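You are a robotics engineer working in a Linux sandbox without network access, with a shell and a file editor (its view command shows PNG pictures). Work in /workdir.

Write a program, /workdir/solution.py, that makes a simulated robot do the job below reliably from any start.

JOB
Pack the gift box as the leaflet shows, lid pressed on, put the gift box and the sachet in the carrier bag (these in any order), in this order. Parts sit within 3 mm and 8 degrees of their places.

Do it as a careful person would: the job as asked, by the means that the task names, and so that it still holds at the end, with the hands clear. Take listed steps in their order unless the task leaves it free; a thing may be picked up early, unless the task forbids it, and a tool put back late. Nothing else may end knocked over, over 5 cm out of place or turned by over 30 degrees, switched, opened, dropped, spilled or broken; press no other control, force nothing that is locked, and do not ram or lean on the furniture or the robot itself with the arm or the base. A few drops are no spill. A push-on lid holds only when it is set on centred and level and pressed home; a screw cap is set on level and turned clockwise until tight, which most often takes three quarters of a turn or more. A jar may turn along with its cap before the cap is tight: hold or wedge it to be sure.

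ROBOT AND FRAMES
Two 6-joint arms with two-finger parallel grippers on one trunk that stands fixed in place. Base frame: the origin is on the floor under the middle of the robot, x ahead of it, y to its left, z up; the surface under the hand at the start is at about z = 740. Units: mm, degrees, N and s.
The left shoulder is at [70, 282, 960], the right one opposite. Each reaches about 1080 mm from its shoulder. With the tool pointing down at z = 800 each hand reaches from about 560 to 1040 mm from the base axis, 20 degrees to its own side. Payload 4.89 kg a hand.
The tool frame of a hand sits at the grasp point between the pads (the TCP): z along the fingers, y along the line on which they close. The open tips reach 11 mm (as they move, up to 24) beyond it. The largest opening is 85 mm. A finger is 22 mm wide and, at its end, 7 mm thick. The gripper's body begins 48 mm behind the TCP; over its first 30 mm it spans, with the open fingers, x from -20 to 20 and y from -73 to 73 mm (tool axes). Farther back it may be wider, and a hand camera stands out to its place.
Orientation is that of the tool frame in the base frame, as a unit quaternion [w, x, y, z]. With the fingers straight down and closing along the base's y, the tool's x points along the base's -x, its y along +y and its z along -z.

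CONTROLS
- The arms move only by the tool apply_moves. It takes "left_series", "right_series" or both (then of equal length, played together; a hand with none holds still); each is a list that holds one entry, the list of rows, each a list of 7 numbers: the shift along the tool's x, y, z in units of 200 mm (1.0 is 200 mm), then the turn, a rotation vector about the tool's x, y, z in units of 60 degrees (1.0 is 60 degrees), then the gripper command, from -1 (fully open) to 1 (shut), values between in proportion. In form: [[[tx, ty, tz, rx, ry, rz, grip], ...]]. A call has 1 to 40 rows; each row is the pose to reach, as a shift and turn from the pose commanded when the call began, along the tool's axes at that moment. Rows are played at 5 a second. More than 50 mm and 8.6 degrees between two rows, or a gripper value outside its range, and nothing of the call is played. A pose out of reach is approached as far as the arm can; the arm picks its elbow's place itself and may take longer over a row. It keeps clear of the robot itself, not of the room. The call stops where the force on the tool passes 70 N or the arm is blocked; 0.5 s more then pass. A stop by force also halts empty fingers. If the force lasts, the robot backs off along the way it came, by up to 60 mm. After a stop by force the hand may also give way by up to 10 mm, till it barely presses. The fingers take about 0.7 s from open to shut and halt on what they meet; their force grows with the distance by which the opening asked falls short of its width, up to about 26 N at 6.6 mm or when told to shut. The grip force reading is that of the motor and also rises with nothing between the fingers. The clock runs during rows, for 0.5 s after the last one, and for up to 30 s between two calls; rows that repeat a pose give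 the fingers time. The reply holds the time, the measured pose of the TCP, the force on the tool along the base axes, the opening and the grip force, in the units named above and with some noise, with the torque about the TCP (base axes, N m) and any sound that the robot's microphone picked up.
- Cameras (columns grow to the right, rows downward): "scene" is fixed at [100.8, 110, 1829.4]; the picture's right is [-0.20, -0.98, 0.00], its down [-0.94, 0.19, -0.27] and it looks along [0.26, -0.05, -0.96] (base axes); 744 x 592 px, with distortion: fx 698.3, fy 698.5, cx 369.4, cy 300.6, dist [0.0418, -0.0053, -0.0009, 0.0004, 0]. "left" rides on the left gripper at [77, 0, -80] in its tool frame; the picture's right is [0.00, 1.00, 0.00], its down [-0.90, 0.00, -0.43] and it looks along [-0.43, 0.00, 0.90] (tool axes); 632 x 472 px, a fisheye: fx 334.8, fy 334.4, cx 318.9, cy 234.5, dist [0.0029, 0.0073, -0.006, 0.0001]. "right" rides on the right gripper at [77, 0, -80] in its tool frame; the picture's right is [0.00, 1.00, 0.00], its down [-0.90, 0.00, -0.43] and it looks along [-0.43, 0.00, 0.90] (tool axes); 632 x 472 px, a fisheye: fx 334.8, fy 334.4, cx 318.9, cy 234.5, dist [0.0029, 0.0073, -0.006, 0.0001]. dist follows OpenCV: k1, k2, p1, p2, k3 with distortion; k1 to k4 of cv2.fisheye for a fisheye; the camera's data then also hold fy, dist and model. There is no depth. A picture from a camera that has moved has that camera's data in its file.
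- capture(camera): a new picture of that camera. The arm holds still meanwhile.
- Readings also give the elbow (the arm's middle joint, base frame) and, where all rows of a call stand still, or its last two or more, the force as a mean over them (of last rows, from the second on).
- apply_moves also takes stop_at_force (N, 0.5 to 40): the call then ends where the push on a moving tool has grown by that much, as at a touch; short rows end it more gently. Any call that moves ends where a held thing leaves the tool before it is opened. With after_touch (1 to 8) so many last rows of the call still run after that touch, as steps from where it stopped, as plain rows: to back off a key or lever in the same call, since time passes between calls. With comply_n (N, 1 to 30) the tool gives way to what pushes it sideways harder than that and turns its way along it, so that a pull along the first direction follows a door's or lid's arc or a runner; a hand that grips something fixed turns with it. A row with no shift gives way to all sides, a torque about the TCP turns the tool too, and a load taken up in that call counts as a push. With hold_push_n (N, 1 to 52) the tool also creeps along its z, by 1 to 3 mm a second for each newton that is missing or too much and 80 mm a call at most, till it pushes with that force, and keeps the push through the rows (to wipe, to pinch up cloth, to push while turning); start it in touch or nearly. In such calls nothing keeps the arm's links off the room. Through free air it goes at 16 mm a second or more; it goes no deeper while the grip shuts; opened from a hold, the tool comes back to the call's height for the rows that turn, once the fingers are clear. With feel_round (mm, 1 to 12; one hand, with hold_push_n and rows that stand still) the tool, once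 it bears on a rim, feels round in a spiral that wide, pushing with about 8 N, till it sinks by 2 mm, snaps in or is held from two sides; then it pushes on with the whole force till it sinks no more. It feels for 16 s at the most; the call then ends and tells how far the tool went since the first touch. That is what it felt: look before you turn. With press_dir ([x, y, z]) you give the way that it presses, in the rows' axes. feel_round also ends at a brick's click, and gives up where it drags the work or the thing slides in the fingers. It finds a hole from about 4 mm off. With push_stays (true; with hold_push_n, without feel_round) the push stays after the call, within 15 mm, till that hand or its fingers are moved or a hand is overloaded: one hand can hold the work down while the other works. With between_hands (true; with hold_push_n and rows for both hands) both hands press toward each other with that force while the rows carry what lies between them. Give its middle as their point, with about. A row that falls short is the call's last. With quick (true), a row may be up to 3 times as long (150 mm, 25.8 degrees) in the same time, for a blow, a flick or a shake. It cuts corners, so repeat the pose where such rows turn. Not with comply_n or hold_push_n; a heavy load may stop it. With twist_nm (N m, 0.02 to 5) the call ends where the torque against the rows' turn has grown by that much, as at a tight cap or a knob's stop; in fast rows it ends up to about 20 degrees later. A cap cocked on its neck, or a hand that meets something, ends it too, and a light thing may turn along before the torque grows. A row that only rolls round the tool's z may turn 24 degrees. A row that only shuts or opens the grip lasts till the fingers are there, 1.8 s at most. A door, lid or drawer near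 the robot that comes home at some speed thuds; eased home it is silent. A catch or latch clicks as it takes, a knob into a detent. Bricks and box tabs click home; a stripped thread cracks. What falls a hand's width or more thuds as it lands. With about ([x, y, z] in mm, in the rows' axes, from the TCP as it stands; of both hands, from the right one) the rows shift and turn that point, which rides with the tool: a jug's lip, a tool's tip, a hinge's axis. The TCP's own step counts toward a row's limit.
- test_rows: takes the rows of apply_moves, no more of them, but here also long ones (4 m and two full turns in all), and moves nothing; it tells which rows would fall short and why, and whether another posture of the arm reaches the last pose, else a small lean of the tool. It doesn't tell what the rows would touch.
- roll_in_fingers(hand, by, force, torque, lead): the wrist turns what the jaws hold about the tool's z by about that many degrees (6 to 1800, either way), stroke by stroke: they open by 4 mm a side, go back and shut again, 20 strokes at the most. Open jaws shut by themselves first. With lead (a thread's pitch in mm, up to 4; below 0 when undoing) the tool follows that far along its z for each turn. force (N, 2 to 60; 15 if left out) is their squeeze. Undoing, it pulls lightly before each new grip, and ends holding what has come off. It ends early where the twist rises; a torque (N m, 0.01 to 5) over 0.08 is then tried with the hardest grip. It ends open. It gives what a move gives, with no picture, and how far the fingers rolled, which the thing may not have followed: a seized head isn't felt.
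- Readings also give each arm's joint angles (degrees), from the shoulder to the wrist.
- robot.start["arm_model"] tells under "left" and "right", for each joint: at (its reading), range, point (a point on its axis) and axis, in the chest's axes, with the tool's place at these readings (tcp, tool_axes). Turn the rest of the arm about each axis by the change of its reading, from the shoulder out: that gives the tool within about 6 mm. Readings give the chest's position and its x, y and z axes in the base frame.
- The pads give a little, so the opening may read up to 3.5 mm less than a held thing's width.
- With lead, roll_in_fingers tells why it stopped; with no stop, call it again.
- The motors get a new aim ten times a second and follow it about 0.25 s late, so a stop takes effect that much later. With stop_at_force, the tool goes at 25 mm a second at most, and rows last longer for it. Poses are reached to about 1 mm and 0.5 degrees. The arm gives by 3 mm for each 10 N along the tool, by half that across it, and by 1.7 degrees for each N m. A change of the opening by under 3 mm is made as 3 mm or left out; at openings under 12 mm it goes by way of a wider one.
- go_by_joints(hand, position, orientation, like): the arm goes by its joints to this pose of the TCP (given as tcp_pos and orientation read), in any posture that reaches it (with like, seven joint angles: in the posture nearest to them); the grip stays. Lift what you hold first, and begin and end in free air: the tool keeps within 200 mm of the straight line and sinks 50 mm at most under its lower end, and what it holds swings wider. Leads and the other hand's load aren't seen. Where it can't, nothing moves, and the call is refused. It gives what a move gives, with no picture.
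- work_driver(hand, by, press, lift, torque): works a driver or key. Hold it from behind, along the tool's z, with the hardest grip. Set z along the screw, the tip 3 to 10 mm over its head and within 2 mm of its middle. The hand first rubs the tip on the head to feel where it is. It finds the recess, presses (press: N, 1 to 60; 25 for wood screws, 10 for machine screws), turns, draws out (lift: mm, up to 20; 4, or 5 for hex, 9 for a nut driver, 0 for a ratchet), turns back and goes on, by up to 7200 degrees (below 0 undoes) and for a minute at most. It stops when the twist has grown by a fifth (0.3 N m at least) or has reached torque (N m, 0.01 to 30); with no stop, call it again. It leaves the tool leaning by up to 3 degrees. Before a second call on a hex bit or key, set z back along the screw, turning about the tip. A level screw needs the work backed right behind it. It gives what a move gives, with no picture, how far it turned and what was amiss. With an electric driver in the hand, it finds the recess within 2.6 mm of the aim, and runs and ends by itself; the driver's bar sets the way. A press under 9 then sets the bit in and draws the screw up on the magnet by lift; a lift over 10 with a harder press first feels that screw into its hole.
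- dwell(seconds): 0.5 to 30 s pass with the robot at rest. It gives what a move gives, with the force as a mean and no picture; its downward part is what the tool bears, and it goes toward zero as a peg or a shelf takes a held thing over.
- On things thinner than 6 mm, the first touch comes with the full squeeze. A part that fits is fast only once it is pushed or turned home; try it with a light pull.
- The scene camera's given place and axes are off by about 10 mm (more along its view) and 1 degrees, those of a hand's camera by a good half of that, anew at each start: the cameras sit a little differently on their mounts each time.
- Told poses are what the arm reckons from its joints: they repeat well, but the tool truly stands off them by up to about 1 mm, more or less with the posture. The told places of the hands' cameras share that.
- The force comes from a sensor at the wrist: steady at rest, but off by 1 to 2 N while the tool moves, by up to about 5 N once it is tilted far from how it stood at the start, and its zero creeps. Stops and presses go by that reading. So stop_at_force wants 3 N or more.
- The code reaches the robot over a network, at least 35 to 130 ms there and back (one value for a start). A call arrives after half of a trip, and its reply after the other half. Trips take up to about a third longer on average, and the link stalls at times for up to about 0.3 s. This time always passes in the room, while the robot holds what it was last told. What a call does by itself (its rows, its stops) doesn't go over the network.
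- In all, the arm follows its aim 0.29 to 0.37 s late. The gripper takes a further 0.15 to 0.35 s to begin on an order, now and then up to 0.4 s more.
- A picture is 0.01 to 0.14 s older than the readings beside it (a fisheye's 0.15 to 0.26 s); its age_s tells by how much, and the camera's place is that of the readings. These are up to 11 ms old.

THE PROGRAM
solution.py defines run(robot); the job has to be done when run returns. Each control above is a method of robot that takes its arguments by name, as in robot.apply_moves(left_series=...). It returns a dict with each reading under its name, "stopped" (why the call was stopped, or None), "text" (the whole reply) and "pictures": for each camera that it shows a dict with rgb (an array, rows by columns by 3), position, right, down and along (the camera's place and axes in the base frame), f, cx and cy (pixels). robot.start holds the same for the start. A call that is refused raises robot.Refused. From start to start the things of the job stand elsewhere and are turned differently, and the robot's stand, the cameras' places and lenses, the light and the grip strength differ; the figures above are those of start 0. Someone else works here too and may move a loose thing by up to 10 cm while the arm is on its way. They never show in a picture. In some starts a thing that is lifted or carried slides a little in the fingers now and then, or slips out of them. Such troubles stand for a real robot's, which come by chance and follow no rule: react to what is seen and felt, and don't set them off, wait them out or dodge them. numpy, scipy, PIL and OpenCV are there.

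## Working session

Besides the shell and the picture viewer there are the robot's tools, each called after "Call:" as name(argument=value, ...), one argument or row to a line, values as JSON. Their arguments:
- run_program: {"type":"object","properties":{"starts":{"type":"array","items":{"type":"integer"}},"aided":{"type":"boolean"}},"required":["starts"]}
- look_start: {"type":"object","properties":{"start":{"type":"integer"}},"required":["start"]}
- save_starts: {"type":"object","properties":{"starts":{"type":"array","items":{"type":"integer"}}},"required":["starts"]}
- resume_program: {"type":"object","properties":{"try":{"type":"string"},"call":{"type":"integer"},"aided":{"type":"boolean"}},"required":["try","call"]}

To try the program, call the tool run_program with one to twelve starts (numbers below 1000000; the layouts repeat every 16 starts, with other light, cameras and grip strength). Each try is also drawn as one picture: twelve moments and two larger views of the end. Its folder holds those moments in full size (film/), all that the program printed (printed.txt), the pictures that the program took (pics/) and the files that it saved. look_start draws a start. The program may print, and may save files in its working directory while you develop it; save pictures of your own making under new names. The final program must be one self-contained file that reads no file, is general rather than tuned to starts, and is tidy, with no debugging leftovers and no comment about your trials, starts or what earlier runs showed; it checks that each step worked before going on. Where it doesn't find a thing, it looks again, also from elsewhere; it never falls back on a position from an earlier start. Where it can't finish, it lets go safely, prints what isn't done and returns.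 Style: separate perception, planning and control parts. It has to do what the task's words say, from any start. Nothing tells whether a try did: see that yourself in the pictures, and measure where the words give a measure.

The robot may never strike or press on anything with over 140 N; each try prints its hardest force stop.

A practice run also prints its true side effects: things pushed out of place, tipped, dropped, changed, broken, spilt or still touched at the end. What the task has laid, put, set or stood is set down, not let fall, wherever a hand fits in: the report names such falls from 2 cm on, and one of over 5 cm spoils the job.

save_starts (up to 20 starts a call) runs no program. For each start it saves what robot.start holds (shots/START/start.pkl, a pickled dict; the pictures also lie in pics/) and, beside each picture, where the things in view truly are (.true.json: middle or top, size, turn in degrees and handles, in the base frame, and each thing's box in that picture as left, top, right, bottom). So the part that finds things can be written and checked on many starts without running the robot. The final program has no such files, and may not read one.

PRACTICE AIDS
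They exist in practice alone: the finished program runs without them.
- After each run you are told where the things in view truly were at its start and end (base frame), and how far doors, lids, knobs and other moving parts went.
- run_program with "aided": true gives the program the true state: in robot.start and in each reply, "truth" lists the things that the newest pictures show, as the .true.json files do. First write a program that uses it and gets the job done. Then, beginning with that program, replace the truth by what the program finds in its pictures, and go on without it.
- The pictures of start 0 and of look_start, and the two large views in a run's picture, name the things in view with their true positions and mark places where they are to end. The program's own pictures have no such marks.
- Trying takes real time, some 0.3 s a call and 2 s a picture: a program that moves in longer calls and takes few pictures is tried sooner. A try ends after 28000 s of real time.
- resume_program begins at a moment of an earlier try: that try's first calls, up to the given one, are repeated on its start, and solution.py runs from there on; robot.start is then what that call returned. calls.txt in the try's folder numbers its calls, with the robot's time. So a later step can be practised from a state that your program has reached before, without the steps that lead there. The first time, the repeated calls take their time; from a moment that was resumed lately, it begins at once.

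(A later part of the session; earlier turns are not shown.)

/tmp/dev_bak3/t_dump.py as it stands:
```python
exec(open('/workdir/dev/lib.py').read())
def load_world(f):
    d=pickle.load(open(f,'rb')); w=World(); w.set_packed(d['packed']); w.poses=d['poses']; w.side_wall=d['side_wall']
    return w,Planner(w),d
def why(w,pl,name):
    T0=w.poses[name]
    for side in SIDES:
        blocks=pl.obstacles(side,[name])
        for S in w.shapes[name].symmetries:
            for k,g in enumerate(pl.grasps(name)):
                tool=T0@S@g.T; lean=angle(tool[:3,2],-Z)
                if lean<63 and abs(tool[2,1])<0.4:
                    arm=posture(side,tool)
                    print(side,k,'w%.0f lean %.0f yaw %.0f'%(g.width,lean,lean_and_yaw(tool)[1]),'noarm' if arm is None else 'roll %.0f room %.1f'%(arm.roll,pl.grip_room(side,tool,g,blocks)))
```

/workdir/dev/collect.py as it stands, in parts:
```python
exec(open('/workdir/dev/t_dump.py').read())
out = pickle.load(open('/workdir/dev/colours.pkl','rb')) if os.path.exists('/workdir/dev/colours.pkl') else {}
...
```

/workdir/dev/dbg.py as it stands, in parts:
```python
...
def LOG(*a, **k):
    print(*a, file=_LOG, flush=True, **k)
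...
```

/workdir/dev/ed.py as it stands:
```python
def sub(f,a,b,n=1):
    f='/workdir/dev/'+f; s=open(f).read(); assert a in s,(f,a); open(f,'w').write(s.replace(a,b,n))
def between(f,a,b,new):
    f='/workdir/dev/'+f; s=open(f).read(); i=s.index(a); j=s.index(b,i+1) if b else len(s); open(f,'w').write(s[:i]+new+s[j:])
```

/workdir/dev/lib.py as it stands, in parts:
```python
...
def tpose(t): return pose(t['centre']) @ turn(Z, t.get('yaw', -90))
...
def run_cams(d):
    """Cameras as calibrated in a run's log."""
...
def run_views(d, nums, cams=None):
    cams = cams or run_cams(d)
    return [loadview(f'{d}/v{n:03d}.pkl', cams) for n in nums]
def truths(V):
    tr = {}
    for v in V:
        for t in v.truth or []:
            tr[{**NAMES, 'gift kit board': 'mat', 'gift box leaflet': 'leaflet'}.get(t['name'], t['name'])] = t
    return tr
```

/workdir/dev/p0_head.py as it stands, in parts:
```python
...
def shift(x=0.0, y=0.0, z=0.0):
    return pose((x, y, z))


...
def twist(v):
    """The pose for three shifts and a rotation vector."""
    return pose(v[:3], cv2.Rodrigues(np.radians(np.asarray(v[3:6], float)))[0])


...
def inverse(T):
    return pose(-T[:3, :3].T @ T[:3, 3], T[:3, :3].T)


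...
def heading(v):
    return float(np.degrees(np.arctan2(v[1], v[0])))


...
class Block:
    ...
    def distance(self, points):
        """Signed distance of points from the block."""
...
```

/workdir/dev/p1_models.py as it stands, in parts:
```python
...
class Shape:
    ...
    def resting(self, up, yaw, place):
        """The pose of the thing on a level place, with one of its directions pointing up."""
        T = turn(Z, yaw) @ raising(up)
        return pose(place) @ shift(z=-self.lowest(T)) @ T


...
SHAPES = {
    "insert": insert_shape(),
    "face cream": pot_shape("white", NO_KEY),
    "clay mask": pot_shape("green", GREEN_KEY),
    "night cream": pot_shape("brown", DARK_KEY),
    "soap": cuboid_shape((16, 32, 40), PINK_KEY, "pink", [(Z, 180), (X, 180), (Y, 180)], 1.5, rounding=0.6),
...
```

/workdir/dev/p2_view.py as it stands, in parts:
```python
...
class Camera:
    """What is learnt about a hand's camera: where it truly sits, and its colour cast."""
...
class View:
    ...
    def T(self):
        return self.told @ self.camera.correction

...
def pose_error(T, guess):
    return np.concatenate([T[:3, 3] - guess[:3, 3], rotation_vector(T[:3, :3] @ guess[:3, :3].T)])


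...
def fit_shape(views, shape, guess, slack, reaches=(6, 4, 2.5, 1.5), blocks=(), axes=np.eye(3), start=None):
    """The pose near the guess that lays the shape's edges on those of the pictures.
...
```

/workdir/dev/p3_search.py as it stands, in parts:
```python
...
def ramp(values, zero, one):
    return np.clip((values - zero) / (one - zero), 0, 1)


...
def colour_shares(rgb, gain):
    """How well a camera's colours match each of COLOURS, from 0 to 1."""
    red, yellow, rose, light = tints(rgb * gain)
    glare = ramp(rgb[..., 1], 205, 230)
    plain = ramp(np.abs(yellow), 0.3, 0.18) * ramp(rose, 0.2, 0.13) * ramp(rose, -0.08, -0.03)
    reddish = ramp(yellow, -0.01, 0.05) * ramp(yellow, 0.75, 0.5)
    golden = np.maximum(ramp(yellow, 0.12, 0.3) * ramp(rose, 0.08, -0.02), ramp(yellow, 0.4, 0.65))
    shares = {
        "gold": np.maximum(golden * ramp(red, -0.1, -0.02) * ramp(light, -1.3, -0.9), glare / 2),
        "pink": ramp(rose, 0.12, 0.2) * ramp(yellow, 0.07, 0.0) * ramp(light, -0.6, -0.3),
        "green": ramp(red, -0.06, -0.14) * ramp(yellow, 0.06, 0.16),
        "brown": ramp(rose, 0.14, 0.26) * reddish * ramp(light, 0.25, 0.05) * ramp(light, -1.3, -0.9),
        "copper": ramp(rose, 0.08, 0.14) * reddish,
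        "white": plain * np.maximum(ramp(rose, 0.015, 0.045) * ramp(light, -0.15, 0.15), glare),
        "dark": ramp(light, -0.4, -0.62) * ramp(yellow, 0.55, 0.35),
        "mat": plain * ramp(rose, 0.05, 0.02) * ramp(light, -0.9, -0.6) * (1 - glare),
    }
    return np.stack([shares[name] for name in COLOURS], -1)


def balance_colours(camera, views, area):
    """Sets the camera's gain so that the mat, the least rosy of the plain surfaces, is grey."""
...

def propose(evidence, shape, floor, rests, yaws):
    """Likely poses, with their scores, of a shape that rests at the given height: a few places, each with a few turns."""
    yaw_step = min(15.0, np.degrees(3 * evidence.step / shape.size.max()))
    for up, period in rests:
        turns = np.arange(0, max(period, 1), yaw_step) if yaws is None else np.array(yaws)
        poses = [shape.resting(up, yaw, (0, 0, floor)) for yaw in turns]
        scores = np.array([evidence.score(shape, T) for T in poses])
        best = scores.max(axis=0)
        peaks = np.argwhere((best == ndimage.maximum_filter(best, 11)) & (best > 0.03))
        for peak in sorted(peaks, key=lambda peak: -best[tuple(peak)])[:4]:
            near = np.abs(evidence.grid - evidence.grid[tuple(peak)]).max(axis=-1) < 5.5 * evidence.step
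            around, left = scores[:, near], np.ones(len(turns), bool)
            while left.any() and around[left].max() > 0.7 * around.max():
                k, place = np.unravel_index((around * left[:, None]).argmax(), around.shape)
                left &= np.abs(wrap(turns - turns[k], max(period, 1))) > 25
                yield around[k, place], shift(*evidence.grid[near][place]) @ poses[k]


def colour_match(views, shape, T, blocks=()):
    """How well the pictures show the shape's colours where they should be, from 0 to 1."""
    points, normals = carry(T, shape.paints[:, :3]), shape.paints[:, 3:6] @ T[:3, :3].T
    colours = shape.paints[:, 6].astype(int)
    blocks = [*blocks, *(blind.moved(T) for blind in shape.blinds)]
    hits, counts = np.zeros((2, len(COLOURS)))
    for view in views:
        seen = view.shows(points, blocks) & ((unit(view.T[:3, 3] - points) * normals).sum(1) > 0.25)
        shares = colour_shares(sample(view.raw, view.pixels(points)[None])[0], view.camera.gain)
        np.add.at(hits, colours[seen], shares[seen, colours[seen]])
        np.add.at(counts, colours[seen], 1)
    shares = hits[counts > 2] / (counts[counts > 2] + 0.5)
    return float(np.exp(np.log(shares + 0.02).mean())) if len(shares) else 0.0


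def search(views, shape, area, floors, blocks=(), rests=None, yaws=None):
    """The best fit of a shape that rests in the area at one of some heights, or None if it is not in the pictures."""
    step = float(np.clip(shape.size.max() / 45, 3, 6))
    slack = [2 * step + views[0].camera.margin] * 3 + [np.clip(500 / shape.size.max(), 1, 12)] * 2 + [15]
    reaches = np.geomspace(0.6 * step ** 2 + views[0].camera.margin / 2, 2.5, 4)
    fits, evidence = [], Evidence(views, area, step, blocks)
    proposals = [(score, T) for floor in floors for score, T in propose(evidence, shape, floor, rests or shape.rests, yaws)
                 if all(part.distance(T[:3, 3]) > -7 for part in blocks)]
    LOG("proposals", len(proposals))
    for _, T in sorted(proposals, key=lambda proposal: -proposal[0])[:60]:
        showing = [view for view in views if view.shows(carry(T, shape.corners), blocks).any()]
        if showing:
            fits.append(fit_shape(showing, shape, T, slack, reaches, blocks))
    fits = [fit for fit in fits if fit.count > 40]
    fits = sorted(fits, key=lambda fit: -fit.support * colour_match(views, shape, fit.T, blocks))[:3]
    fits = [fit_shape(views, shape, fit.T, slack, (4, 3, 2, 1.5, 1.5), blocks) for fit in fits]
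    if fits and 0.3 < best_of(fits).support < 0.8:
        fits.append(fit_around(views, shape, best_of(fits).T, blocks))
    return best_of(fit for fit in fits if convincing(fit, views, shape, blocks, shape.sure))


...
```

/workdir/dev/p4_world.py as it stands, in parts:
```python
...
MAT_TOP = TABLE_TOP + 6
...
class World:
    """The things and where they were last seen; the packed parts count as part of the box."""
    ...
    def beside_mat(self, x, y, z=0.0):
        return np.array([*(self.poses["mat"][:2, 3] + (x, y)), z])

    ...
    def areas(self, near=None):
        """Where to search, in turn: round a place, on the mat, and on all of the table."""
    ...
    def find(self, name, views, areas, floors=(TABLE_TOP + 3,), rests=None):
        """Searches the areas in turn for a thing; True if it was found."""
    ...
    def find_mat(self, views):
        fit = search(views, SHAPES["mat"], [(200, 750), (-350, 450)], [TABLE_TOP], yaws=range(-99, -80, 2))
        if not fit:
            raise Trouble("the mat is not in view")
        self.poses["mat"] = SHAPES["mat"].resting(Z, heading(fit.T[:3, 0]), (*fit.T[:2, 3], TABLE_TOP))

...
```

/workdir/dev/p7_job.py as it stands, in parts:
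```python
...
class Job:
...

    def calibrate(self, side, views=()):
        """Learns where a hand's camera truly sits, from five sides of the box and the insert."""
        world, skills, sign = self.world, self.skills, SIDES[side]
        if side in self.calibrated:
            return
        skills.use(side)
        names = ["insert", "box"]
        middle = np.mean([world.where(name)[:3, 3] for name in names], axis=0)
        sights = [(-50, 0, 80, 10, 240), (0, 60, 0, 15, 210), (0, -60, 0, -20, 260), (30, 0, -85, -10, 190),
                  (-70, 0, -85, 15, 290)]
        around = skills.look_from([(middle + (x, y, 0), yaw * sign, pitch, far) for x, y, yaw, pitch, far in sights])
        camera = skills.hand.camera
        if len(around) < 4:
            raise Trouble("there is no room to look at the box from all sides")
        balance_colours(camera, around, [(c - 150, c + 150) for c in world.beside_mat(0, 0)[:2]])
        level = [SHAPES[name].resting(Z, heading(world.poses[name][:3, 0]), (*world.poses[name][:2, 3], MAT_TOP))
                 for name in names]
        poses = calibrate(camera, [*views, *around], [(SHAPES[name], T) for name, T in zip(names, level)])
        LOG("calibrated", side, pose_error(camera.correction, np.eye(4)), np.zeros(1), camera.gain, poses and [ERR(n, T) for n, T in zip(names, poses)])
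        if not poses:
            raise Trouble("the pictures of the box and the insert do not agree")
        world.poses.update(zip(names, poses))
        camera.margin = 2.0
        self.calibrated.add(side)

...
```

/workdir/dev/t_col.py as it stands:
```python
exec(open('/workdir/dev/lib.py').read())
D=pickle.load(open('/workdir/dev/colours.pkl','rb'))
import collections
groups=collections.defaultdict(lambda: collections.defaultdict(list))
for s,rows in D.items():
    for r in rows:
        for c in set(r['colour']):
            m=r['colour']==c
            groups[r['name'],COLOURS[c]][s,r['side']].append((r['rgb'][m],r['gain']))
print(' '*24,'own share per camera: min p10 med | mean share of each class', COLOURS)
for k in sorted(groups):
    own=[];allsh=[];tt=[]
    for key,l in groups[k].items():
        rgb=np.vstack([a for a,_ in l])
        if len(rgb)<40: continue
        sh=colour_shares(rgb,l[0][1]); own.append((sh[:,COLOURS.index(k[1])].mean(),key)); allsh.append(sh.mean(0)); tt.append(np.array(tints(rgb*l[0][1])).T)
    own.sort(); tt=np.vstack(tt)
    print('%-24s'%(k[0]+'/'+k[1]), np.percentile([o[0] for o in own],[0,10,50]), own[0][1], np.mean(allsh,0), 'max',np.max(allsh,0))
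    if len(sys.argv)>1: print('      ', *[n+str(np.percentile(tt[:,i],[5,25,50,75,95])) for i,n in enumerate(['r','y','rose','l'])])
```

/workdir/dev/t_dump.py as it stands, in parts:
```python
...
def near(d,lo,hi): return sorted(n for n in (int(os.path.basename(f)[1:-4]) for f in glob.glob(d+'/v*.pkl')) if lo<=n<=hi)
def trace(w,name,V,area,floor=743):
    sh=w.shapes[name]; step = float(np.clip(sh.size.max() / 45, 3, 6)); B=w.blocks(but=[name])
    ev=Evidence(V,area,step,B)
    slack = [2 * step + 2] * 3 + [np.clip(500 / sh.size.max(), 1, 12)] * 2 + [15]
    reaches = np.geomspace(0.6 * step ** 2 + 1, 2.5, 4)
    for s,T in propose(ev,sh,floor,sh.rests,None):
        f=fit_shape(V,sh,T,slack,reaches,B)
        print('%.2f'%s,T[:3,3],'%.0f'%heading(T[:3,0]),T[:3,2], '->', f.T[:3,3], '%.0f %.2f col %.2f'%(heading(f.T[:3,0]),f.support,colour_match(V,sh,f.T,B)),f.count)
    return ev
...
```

```bash
cd /workdir && cat > /tmp/e.py <<'E'
exec(open('/workdir/dev/ed.py').read())
sub('p3_search.py', '''reddish * ramp(light, 0.25, 0.05) * ramp(light, -1.3, -0.9),''', '''reddish * ramp(light - 2 * rose, -0.25, -0.45) * ramp(light, -1.3, -0.9),''')
sub('p3_search.py', '''        "dark": ramp(light, -0.4, -0.62) * ramp(yellow, 0.55, 0.35),
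''', '''        "dark": np.maximum(ramp(light, -0.25, -0.45) * ramp(rose, 0.04, 0.09) * ramp(yellow, 0.18, 0.08),
                           ramp(light, -0.7, -1.0) * ramp(yellow, 0.55, 0.35)),
''')
sub('p3_search.py', '''    """How well the pictures show the shape's colours where they should be, from 0 to 1."""''', '''    """How well the pictures show the shape's colours where they should be, from 0 to 1; a half if they cannot tell."""''')
sub('p3_search.py', '''if len(shares) else 0.0''', '''if len(shares) else 0.5''')
sub('p3_search.py', '''def propose(evidence, shape, floor, rests, yaws):''', '''def propose(evidence, shape, floor, rests, yaws, blocks):''')
sub('p3_search.py', '''        best = scores.max(axis=0)
''', '''        middles = np.dstack([evidence.grid, np.full(evidence.grid.shape[:2], poses[0][2, 3])])
        for part in blocks:
            scores *= part.distance(middles) > -7
        best = scores.max(axis=0)
''')
sub('p3_search.py', '''key=lambda peak: -best[tuple(peak)])[:4]:''', '''key=lambda peak: -best[tuple(peak)])[:6]:''')
sub('p3_search.py', '''    proposals = [(score, T) for floor in floors for score, T in propose(evidence, shape, floor, rests or shape.rests, yaws)
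                 if all(part.distance(T[:3, 3]) > -7 for part in blocks)]
''', '''    proposals = [found for floor in floors for found in propose(evidence, shape, floor, rests or shape.rests, yaws, blocks)]
''')
sub('t_dump.py', 'propose(ev,sh,floor,sh.rests,None)', 'propose(ev,sh,floor,sh.rests,None,B)')
between('p2_view.py', 'def calibrate(', None, '''def calibrate(camera, views, things, found_in):
    """Finds where a camera truly sits on its hand; returns the things' refined poses, or None.

    Things that were found in some of this camera's views share its error.
    """
    def drifted(T, offset):
        error = np.mean([view.told[:3, :3] @ offset for view in found_in], axis=0)
        ray = np.mean([T[:3, 3] - view.told[:3, 3] for view in found_in], axis=0)
        return shift(*(error - ray * error[2] / ray[2])) @ T

    starts = itertools.product((0, -6, 6, -12, 12), (0, -6, 6, -12, 12), (0, -12, 12, -24, 24))
    results = []
    for offset in sorted(starts, key=lambda offset: np.linalg.norm(np.divide(offset, (1, 1, 2.2))))[:70]:
        camera.correction = shift(*offset)
        guesses = [(shape, drifted(T, offset) if found_in else T) for shape, T in things]
        results.append((*adjust(camera, [*found_in, *views], guesses), camera.correction))
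        if results[-1][1] > 0.72:
            break
    poses, support, correction = max(results, key=lambda result: result[1])
    LOG("calibration starts", len(results), "support %.2f" % support)
    camera.correction = correction if support > 0.55 else np.eye(4)
    return poses if support > 0.55 else None
''')
sub('p7_job.py', '''calibrate(camera, [*views, *around], [(SHAPES[name], T) for name, T in zip(names, level)])''', '''calibrate(camera, around, [(SHAPES[name], T) for name, T in zip(names, level)], views)''')
E
python3 /tmp/e.py; python3 dev/t_col.py | grep -E "brown|dark|mat/|table|sachet"; cat > dev/t_cal.py <<'E'
exec(open('/workdir/dev/t_dump.py').read())
rng=np.random.default_rng(int(sys.argv[1])); dirs=sorted(glob.glob('/workdir/runs/02[56]_start*'))
for trial in range(int(sys.argv[2])):
    d=dirs[rng.integers(len(dirs))]; cams=run_cams(d); true=cams['left'].correction.copy()
    fake=twist(rng.normal(size=6)*[4.5,5.5,9,.45,.45,.45]); cam=cams['left']=Camera()
    V=run_views(d,near(d,0,40)[:9],cams); tr=truths(V[:4])
    for v in V: v.told=v.told@true@inverse(fake)
    w=World(); t0=time.time(); N=[0]
    _adj=adjust
    def adjust(*a): N[0]+=1; return _adj(*a)
    try:
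        balance_colours(cam,V[:4],[(250, 600), (-100, 350)]); w.find_mat(V[:4])
        ok=[w.find(n,V[:4],w.areas()) for n in ('box','insert')]
        if not all(ok): print(d[-8:],'NOT FOUND',ok,pose_error(fake,np.eye(4))); continue
        names=['insert','box']; balance_colours(cam, V[4:], [(c - 150, c + 150) for c in w.beside_mat(0, 0)[:2]])
        level = [SHAPES[name].resting(Z, heading(w.poses[name][:3, 0]), (*w.poses[name][:2, 3], MAT_TOP)) for name in names]
        P=calibrate(cam,V[4:],[(SHAPES[n],T) for n,T in zip(names,level)],V[:4])
        e=pose_error(cam.correction,fake)
        print(d[-8:],N[0],'FAIL' if not P else 'ok' if np.abs(e[:3]).max()<1.5 else 'OFF %s'%e,pose_error(fake,np.eye(4))[:3] if N[0]>3 else '','%.0fs'%(time.time()-t0),flush=True)
    finally: adjust=_adj
E
(OMP_NUM_THREADS=1 OPENBLAS_NUM_THREADS=1 python3 dev/t_cal.py 1 25 > /tmp/c1.txt 2>&1 & OMP_NUM_THREADS=1 OPENBLAS_NUM_THREADS=1 python3 dev/t_cal.py 2 25 > /tmp/c2.txt 2>&1; wait); cat /tmp/c1.txt /tmp/c2.txt | tr '\n' ';'
```

```text
                         own share per camera: min p10 med | mean share of each class ['gold', 'pink', 'green', 'brown', 'copper', 'white', 'dark', 'mat']
insert/dark              [0.85 0.9  0.96] (96, 'right') [0.   0.04 0.   0.   0.05 0.   0.95 0.01] max [0.01 0.19 0.   0.01 0.15 0.02 1.   0.05]
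mat/mat                  [0.62 0.79 0.87] (12, 'right') [0.05 0.   0.   0.   0.01 0.07 0.02 0.87] max [0.12 0.01 0.01 0.01 0.02 0.4  0.06 0.99]
night cream/brown        [0.65 0.76 0.81] (0, 'right') [0.   0.01 0.   0.8  0.96 0.03 0.07 0.  ] max [0.02 0.09 0.   0.91 0.99 0.08 0.15 0.  ]
sachet/copper            [0.55 0.78 0.89] (12, 'left') [0.   0.04 0.   0.16 0.87 0.17 0.01 0.  ] max [0.02 0.35 0.   0.48 0.99 0.58 0.07 0.02]
table/mat                [0. 0. 0.] (1, 'right') [0.1  0.01 0.   0.   0.03 0.93 0.01 0.  ] max [0.37 0.04 0.01 0.01 0.11 1.   0.04 0.02]
start100 1 ok  8s;start101 1 ok  8s;start100 1 ok  8s;start108 1 ok  8s;_start97 1 ok  8s;start104 2 ok  9s;start100 1 ok  8s;start106 1 ok  8s;start104 1 ok  8s;start109 1 ok  8s;start100 1 ok  8s;_start96 1 ok  9s;start100 5 ok [-2.01  4.26  1.74] 10s;start110 1 ok  7s;start104 1 ok  8s;_start99 1 OFF [ 0.08 -0.1  -3.04  0.01 -0.06  0.05]  7s;_start97 4 ok [  1.72  -4.82 -13.63] 9s;_start98 1 ok  7s;start101 11 ok [-4.65  3.66 13.72] 11s;start106 8 ok [ 11.47  -5.51 -11.26] 11s;start111 1 ok  8s;start104 1 ok  9s;start111 1 ok  8s;start101 1 ok  9s;start101 4 ok [  0.72 -11.76  -0.01] 8s;start109 4 ok [ -2.35  -2.27 -21.97] 10s;_start96 1 ok  9s;start106 1 ok  8s;start106 1 ok  8s;_start96 16 ok [ -7.37  -9.51 -13.54] 16s;start100 1 ok  10s;_start96 5 ok [ 1.09  9.91 -6.88] 11s;start100 1 ok  8s;_start97 1 ok  8s;start111 1 ok  8s;_start99 4 OFF [ 0.06  0.12 -3.11  0.06 -0.06  0.06] [ -6.88 -13.39  10.79] 7s;start101 1 ok  9s;_start97 1 ok  7s;start104 1 ok  10s;_start96 1 ok  9s;start100 1 ok  8s;_start97 1 ok  10s;start101 3 ok  9s;start109 1 ok  9s;start105 1 ok  8s;_start99 1 OFF [ 0.07 -0.18 -3.02 -0.01 -0.05  0.04]  9s;start110 1 ok  7s;start101 1 ok  9s;start109 1 ok  8s;_start97 1 ok  7s;
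```

```bash
cd /workdir && cat > /tmp/t2.py <<'E'
exec(open('/workdir/dev/t_dump.py').read())
for d in sorted(glob.glob('/workdir/runs/02[56]_start*')):
  if d.endswith('110'): continue
  cams=run_cams(d); V=run_views(d,near(d,0,90),cams); tr=truths(V[:9])
  for side,VV in (('left',V[:9]),('right',[v for v in V if v.side=='right'][:5])):
    cam=cams[side]; c0=cam.correction.copy(); cam.margin=8
    things=[(SHAPES[n],fit_shape(VV,SHAPES[n],tpose(tr[n]),[3,3,.3,.1,.1,3]).T) for n in ('insert','box')]
    for k in range(2):
        P,s=adjust(cam,VV,things); things=[(sh,T) for (sh,_),T in zip(things,P)]
    print(d[-8:],side,pose_error(cam.correction,c0),'%.2f'%s, end='   ')
  print()
E
python3 /tmp/t2.py
```

```text
start100 left [-0.35 -0.05  0.09 -0.03  0.05 -0.03] 0.89   start100 right [-0.46  0.52  0.16  0.1   0.09 -0.02] 0.92   
start101 left [-0.05 -0.89  0.66 -0.13  0.   -0.01] 0.91   start101 right [-0.32  0.08  0.33  0.06  0.08 -0.06] 0.91   
start102 left [-0.05 -0.09 -0.09 -0.01 -0.01 -0.03] 0.87   start102 right [ 0.03  0.33  0.11  0.09 -0.03  0.12] 0.87   
start103 left [-0.4   0.1  -6.82  0.02  0.08 -0.02] 0.88   start103 right [ 0.3   0.04 -0.04  0.01 -0.06  0.02] 0.89   
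_start96 left [-0.12  0.11 -0.28  0.01 -0.01  0.05] 0.85   _start96 right [-0.15  0.06  0.51  0.03  0.02 -0.02] 0.92   
_start97 left [ 0.08  0.12 -0.1   0.01 -0.01 -0.01] 0.88   _start97 right [ 0.41 -0.36 -0.14 -0.06 -0.09  0.04] 0.86   
_start98 left [ 0.05 -0.12 -0.02  0.03  0.01  0.01] 0.87   _start98 right [ 0.16 -0.29  0.06 -0.04 -0.01  0.02] 0.88   
_start99 left [ 0.01 -0.33 -2.85 -0.02 -0.05  0.02] 0.94   _start99 right [ 0.14 -0.01  0.25 -0.02 -0.04 -0.15] 0.96   
start100 left [-0.01  0.01  0.03  0.01  0.   -0.  ] 0.90   start100 right [-0.01  0.09 -0.21  0.   -0.01  0.05] 0.92   
start101 left [-0.01 -0.1   0.15 -0.01  0.01 -0.01] 0.91   start101 right [ 0.03 -0.14  0.21 -0.02  0.   -0.06] 0.92   
start104 left [ 0.01 -0.01  0.02  0.    0.    0.  ] 0.89   start104 right [-0.04 -0.07  0.09 -0.01  0.02 -0.02] 0.93   
start105 left [ 0.01  0.37 -0.32  0.05 -0.01  0.02] 0.80   start105 right [-0.04 -0.    0.04  0.    0.01 -0.01] 0.92   
start106 left [ 0.01  0.17 -0.2   0.02 -0.    0.02] 0.85   start106 right [-0.06  0.02  0.15  0.02  0.02 -0.03] 0.87   
start107 left [ 0.03  0.06 -0.07  0.   -0.01  0.  ] 0.86   start107 right [ 0.02  0.05 -0.14  0.   -0.01  0.04] 0.92   
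start108 left [-0.1  -0.18  0.29 -0.01  0.02 -0.01] 0.88   start108 right [-0.   -0.   -0.05  0.   -0.    0.01] 0.93   
start109 left [ 0.03  0.04 -0.06  0.01 -0.   -0.01] 0.88   start109 right [ 0.06  0.03 -0.21 -0.02 -0.02  0.07] 0.93   
start111 left [ 0.01 -0.13  0.22 -0.01 -0.01 -0.01] 0.89   start111 right [ 0.03  0.   -0.01  0.   -0.01  0.  ] 0.89   
_start97 left [ 0.03 -0.14  0.21 -0.02 -0.   -0.01] 0.88   _start97 right [-0.04  0.03 -0.12 -0.01  0.01  0.03] 0.83   
```

```bash
cd /workdir && ls dev && wc -l dev/p*.py && cat dev/p2_*.py
```

```text
bak1
bak2
bak3
base.py
brief.sh
build.sh
cal6.pkl
cal_survey.pkl
cam.py
collect.py
colours.pkl
dbg.py
dropbuild.sh
ed.py
fix6L.npy
fix6R.npy
lib.py
mech.py
mech2.py
mech3.py
p0_head.py
p1_models.py
p2_view.py
p3_search.py
p4_world.py
p5_plan.py
p6_control.py
p7_job.py
slips.py
stats.py
survey.py
t_cal.py
t_col.py
t_dump.py
t_flip.py
t_plan.py
world16.pkl
world17.pkl
world18.pkl
world19.pkl
world20.pkl
world21.pkl
world22.pkl
world23.pkl
world24.pkl
world25.pkl
world26.pkl
world27.pkl
world28.pkl
world29.pkl
world30.pkl
world31.pkl
x_drag.py
x_drop.py
x_flat.py
x_wiggle.py
xbuild.sh
   175 dev/p0_head.py
   309 dev/p1_models.py
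   269 dev/p2_view.py
   194 dev/p3_search.py
   206 dev/p4_world.py
   410 dev/p5_plan.py
   373 dev/p6_control.py
   402 dev/p7_job.py
  2338 total

# ======================================================================================
# Perception
# ======================================================================================

@dataclass
class Camera:
    """What is learnt about a hand's camera: where it truly sits, and its colour cast."""
    correction: np.ndarray = field(default_factory=lambda: np.eye(4))
    gain: np.ndarray = field(default_factory=lambda: np.ones(3))
    margin: float = 8.0


class View:
    """One picture of a hand's fisheye camera, with the hand and what it holds."""

    def __init__(self, picture, camera, tcp, opening):
        self.camera = camera
        self.raw = cv2.GaussianBlur(np.asarray(picture["rgb"], np.float32), (0, 0), 0.7)
        axes = np.column_stack([picture["right"], picture["down"], picture["along"]])
        # Placed from the TCP as read, so that what the hand sees and where it goes share one frame.
        self.tool = pose(tcp, Rotation.from_matrix(axes).as_matrix() @ CAMERA_MOUNT[:3, :3].T)
        self.told = self.tool @ CAMERA_MOUNT
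        self.focal = np.array([picture["f"], picture.get("fy", picture["f"])])
        self.centre = np.array([picture["cx"], picture["cy"]])
        self.lens = np.array(picture["dist"][:4])
        self.hand = [part.moved(self.tool) for part in finger_blocks(opening)[:10] + PALM[:1]]
        self.load = []

    @property
    def T(self):
        return self.told @ self.camera.correction

    def _bend(self, t2):
        k = self.lens
        return 1 + t2 * (k[0] + t2 * (k[1] + t2 * (k[2] + t2 * k[3])))

    def pixels(self, points):
        T = self.T
        q = (points - T[:3, 3]) @ T[:3, :3]
        r = np.hypot(q[..., 0], q[..., 1]) + 1e-9
        t = np.arctan2(r, q[..., 2])
        return q[..., :2] * (t * self._bend(np.minimum(t, 1.3) ** 2) / r)[..., None] * self.focal + self.centre

    def rays(self, pixels):
        m = (np.asarray(pixels, float) - self.centre) / self.focal
        d = np.linalg.norm(m, axis=-1) + 1e-9
        t = d
        for _ in range(4):
            t = d / self._bend(t * t)
        return np.concatenate([m * (np.sin(t) / d)[..., None], np.cos(t)[..., None]], -1) @ self.T[:3, :3].T

    def slopes(self, points):
        """Pixels of points and their change for each mm along the base axes (n x 2 x 3)."""
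        uv = self.pixels(points[:, None] + np.vstack([np.zeros(3), 0.01 * np.eye(3)]))
        return uv[:, 0], (uv[:, 1:] - uv[:, :1]).transpose(0, 2, 1) / 0.01

    def framed(self, uv, border=3):
        height, width = self.raw.shape[:2]
        inside = ((uv > border) & (uv < (width - 1 - border, height - 1 - border))).all(axis=-1)
        return inside & (np.linalg.norm((uv - self.centre) / self.focal, axis=-1) < 1.04)

    def shows(self, points, blocks=()):
        """Which points are in the picture and hidden neither by the hand nor by the blocks."""
        return self.framed(self.pixels(points)) & (self.free_way(points - self.T[:3, 3], blocks) >= 1)

    def free_way(self, ways, blocks):
        """After how many of its lengths each way from the camera meets the hand or a block."""
        eye = self.T[:3, 3]
        return np.min([part.entry(eye, ways, self.camera.margin) for part in self.hand + self.load]
                      + [part.entry(eye, ways, 1.0) for part in blocks], axis=0)


def sample(image, uv):
    """Bilinear look-up at pixel places given as rows x columns x 2."""
    uv = uv.astype(np.float32)
    return cv2.remap(image, uv[..., 0], uv[..., 1], cv2.INTER_LINEAR, borderMode=cv2.BORDER_REPLICATE)


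# ---- Fitting a shape's edges to pictures ---------------------------------------------

@dataclass
class Edges:
    """Model points in view, and how far along their normals the picture's edges lie from them."""
    index: np.ndarray
    points: np.ndarray
    gradient: np.ndarray
    offset: np.ndarray
    weight: np.ndarray
    expected: np.ndarray


def find_edges(view, shape, T, reach, blocks=()):
    at, direction, face1, face2, out, key = np.split(shape.edges[:, :18], 6, axis=1)
    to_eye = unit(carry(inverse(T), view.T[:3, 3]) - at)
    facing1, facing2 = (to_eye * face1).sum(1), (to_eye * face2).sum(1)
    outline = (facing1 > 0) != (facing2 > 0)
    marked = (shape.edges[:, 18] == MARK) & (facing1 > 0.2)
    crease = (shape.edges[:, 18] == CORNER) & (np.minimum(facing1, facing2) > 0.15)
    index = np.flatnonzero(outline | marked | crease)
    index = index[view.shows(carry(T, at[index]), [*blocks, *(blind.moved(T) for blind in shape.blinds)])]
    if not len(index):
        return Edges(index, np.zeros((0, 3)), np.zeros((0, 3)), *np.zeros((3, 0)))
    points = carry(T, at[index])
    uv, slopes = view.slopes(points)
    along = unit(np.einsum("nij,nj->ni", slopes, direction[index] @ T[:3, :3].T))
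    normal = along[:, ::-1] * (1, -1)
    outward = np.einsum("nij,nj->ni", slopes, out[index] @ T[:3, :3].T)
    normal *= np.where((normal * outward).sum(1) < 0, -1, 1)[:, None]

    steps = np.arange(-np.ceil(reach) - 3, np.ceil(reach) + 3.5)
    line = uv[:, None] + steps[:, None] * normal[:, None]
    profile = sum(sample(view.raw, line + side * along[:, None]) for side in (-1.2, 0, 1.2)) / 3 * view.camera.gain
    strength = np.linalg.norm(profile[:, 2:] - profile[:, :-2], axis=2)
    key = key[index] * ~crease[index, None]
    fall = np.einsum("nsc,nc->ns", profile[:, :-4] - profile[:, 4:], key)
    gate = np.where(key.any(axis=1)[:, None], np.clip(fall / 8, 0, 1), 1)
    before, here, after = strength[:, :-2], strength[:, 1:-1], strength[:, 2:]
    quality = np.where((here >= before) & (here > after), gate * here / (here + 12), 0)
    best = np.argmax(quality * np.exp(-0.5 * (steps[2:-2] / reach) ** 2), axis=1)
    rows = np.arange(len(index))
    a, b, c = before[rows, best], here[rows, best], after[rows, best]
    offset = steps[2:-2][best] + np.clip(0.5 * (a - c) / (a - 2 * b + c - 1e-6), -0.5, 0.5)
    expected = np.where(crease[index], 0.3, 1.0)
    weight = expected * np.clip((quality[rows, best] - 0.2) / 0.35, 0, 1)
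    return Edges(index, points, np.einsum("ni,nij->nj", normal, slopes), offset, weight, expected)


def pose_slopes(edges, about):
    """How the edges' offsets change with a shift and a turn about a point, in base axes."""
    return np.hstack([edges.gradient, np.radians(np.cross(edges.points - about, edges.gradient))])


def robust_weights(edges, left_over, reach):
    return edges.weight / (1 + (left_over / max(0.5, 0.3 * reach)) ** 2) ** 2 / EDGE_NOISE ** 2


def nudged(T, step):
    return pose(T[:3, 3] + step[:3], twist(step)[:3, :3] @ T[:3, :3])


def pose_error(T, guess):
    return np.concatenate([T[:3, 3] - guess[:3, 3], rotation_vector(T[:3, :3] @ guess[:3, :3].T)])


EDGE_NOISE = 1.5


@dataclass
class Fit:
    """A pose, the share of the edges in view that the pictures bear out, and how many points are in view."""
    T: np.ndarray
    support: float
    count: int

    def beats(self, other):
        """Whether it is clearly the better fit, and not just because less of it is in view."""
        return self.support > other.support + 0.15 and self.support * self.count > other.support * other.count


def fit_shape(views, shape, guess, slack, reaches=(6, 4, 2.5, 1.5), blocks=(), axes=np.eye(3), start=None):
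    """The pose near the guess that lays the shape's edges on those of the pictures.

    slack gives the guess's uncertainty: shifts along and turns about the given axes.
    """
    frame = np.kron(np.eye(2), axes)
    prior = frame @ np.diag(1 / np.square(slack)) @ frame.T
    T = (guess if start is None else start).copy()
    for reach in reaches:
        found = [find_edges(view, shape, T, reach, blocks) for view in views]
        edges = Edges(*(np.concatenate([getattr(e, name) for e in found]) for name in Edges.__annotations__))
        slopes, error, step = pose_slopes(edges, T[:3, 3]), pose_error(T, guess), np.zeros(6)
        for width in (2 * reach, reach, reach):
            weighted = slopes.T * robust_weights(edges, edges.offset - slopes @ step, width)
            normal = weighted @ slopes + prior
            step = np.linalg.solve(normal, weighted @ edges.offset - prior @ error)
        T = nudged(T, step)
    hits = sum(agreeing(e, e.offset - pose_slopes(e, T[:3, 3]) @ step, 0.5 * (len(views) > 1)) for e in found)
    return Fit(T, hits / (edges.expected.sum() + 3), len(edges.index))


def best_of(fits):
    return max(fits, key=lambda fit: fit.support, default=None)


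def fit_around(views, shape, T, blocks):
    """The best fit some way off a pose; a long thing looks much the same when shifted along itself or turned round."""
    long = shape.size[0] > 100
    flips = (0, 180) if long and len(shape.symmetries) == 1 else (0,)
    starts = [T @ turn(Z, flip) @ shift(x) for flip in flips for x in (range(-60, 61, 10) if long else (0,))]
    return best_of(fit_shape(views, shape, start, [8, 8, 0.5, 0.5, 0.5, 10], (20, 12, 6, 3, 1.5), blocks) for start in starts)


def fit_held(view, shape, in_tool):
    """The pose of a held thing near its pose in the tool; it can only slide and pivot between the pads."""
    guess, axes = view.tool @ in_tool, view.tool[:3, :3]
    fit = fit_shape([view], shape, guess, [3, 0.5, 1.5, 1, 5, 1], axes=axes)
    if fit.support > 0.65:
        return fit
    down, step = unit(-axes[2] * (1, 0, 1)), float(np.clip(500 / shape.size.max(), 3, 14))
    slides = [fall * down + aside * np.cross(Y, down) for fall in range(-6, 28, 6) for aside in (-7, 0, 7)]
    starts = [view.tool @ pose(slide + 15 * Z) @ turn(Y, step * k) @ shift(z=-15) @ in_tool for slide in slides for k in range(-3, 4)]
    wide = best_of(fit_shape([view], shape, T, [4, 0.5, 4, 1, step, 1], (10, 6, 4, 2.5, 1.5), axes=axes) for T in starts)
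    return wide if wide.beats(fit) else fit


def agreeing(edges, left_over, play=0.0):
    """How many edges of one view lie where they should, when the view may be off by some play."""
    if play:
        weighted = edges.gradient.T * robust_weights(edges, left_over, 5)
        normal = weighted @ edges.gradient + np.eye(3) / play ** 2
        left_over = left_over - edges.gradient @ np.linalg.solve(normal, weighted @ left_over)
    return float((edges.weight * np.exp(-0.5 * (left_over / 0.9) ** 2)).sum())


def adjust(camera, views, things):
    """Refines a camera's place together with the poses of some level things, given as (shape, pose).

    Returns the things' poses and the support of the view that fits worst.
    """
    poses = [T for _, T in things]
    size = 6 + 6 * len(things)
    prior = np.diag(1 / np.square([5, 5, 12, 0.6, 0.6, 0.6] + [30, 30, 0.3, 0.1, 0.1, 10] * len(things)))
    for reach in (14, 10, 7, 5, 3, 2, 1.5, 1.5):
        rows = []
        for view, (k, (shape, _)) in itertools.product(views, enumerate(things)):
            edges = find_edges(view, shape, poses[k], reach)
            slopes = np.zeros((len(edges.index), size))
            slopes[:, :6] = -pose_slopes(edges, view.T[:3, 3]) @ np.kron(np.eye(2), view.T[:3, :3])
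            slopes[:, 6 + 6 * k:12 + 6 * k] = pose_slopes(edges, poses[k][:3, 3])
            rows.append((edges, slopes))
        error = np.concatenate([pose_error(camera.correction, np.eye(4))]
                               + [pose_error(T, guess) for T, (_, guess) in zip(poses, things)])
        step = np.zeros(size)
        for width in (2 * reach, reach, reach):
            normal, right = prior.copy(), -prior @ error
            for edges, slopes in rows:
                weighted = slopes.T * robust_weights(edges, edges.offset - slopes @ step, width)
                normal, right = normal + weighted @ slopes, right + weighted @ edges.offset
            step = np.linalg.solve(normal, right)
        camera.correction = camera.correction @ twist(step[:6])
        poses = [nudged(T, step[6 + 6 * k:12 + 6 * k]) for k, T in enumerate(poses)]
    hits = [(agreeing(edges, edges.offset - slopes @ step, 0.5), edges.expected.sum()) for edges, slopes in rows]
    hits = np.reshape(hits, (len(views), -1, 2)).sum(axis=1)
    return poses, min((hit / expected for hit, expected in hits if expected > 100), default=0.0)


def calibrate(camera, views, things, found_in):
    """Finds where a camera truly sits on its hand; returns the things' refined poses, or None.

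    Things that were found in some of this camera's views share its error.
    """
    def drifted(T, offset):
        error = np.mean([view.told[:3, :3] @ offset for view in found_in], axis=0)
        ray = np.mean([T[:3, 3] - view.told[:3, 3] for view in found_in], axis=0)
        return shift(*(error - ray * error[2] / ray[2])) @ T

    starts = itertools.product((0, -6, 6, -12, 12), (0, -6, 6, -12, 12), (0, -12, 12, -24, 24))
    results = []
    for offset in sorted(starts, key=lambda offset: np.linalg.norm(np.divide(offset, (1, 1, 2.2))))[:70]:
        camera.correction = shift(*offset)
        guesses = [(shape, drifted(T, offset) if found_in else T) for shape, T in things]
        results.append((*adjust(camera, [*found_in, *views], guesses), camera.correction))
        if results[-1][1] > 0.72:
            break
    poses, support, correction = max(results, key=lambda result: result[1])
    LOG("calibration starts", len(results), "support %.2f" % support)
    camera.correction = correction if support > 0.55 else np.eye(4)
    return poses if support > 0.55 else None
```

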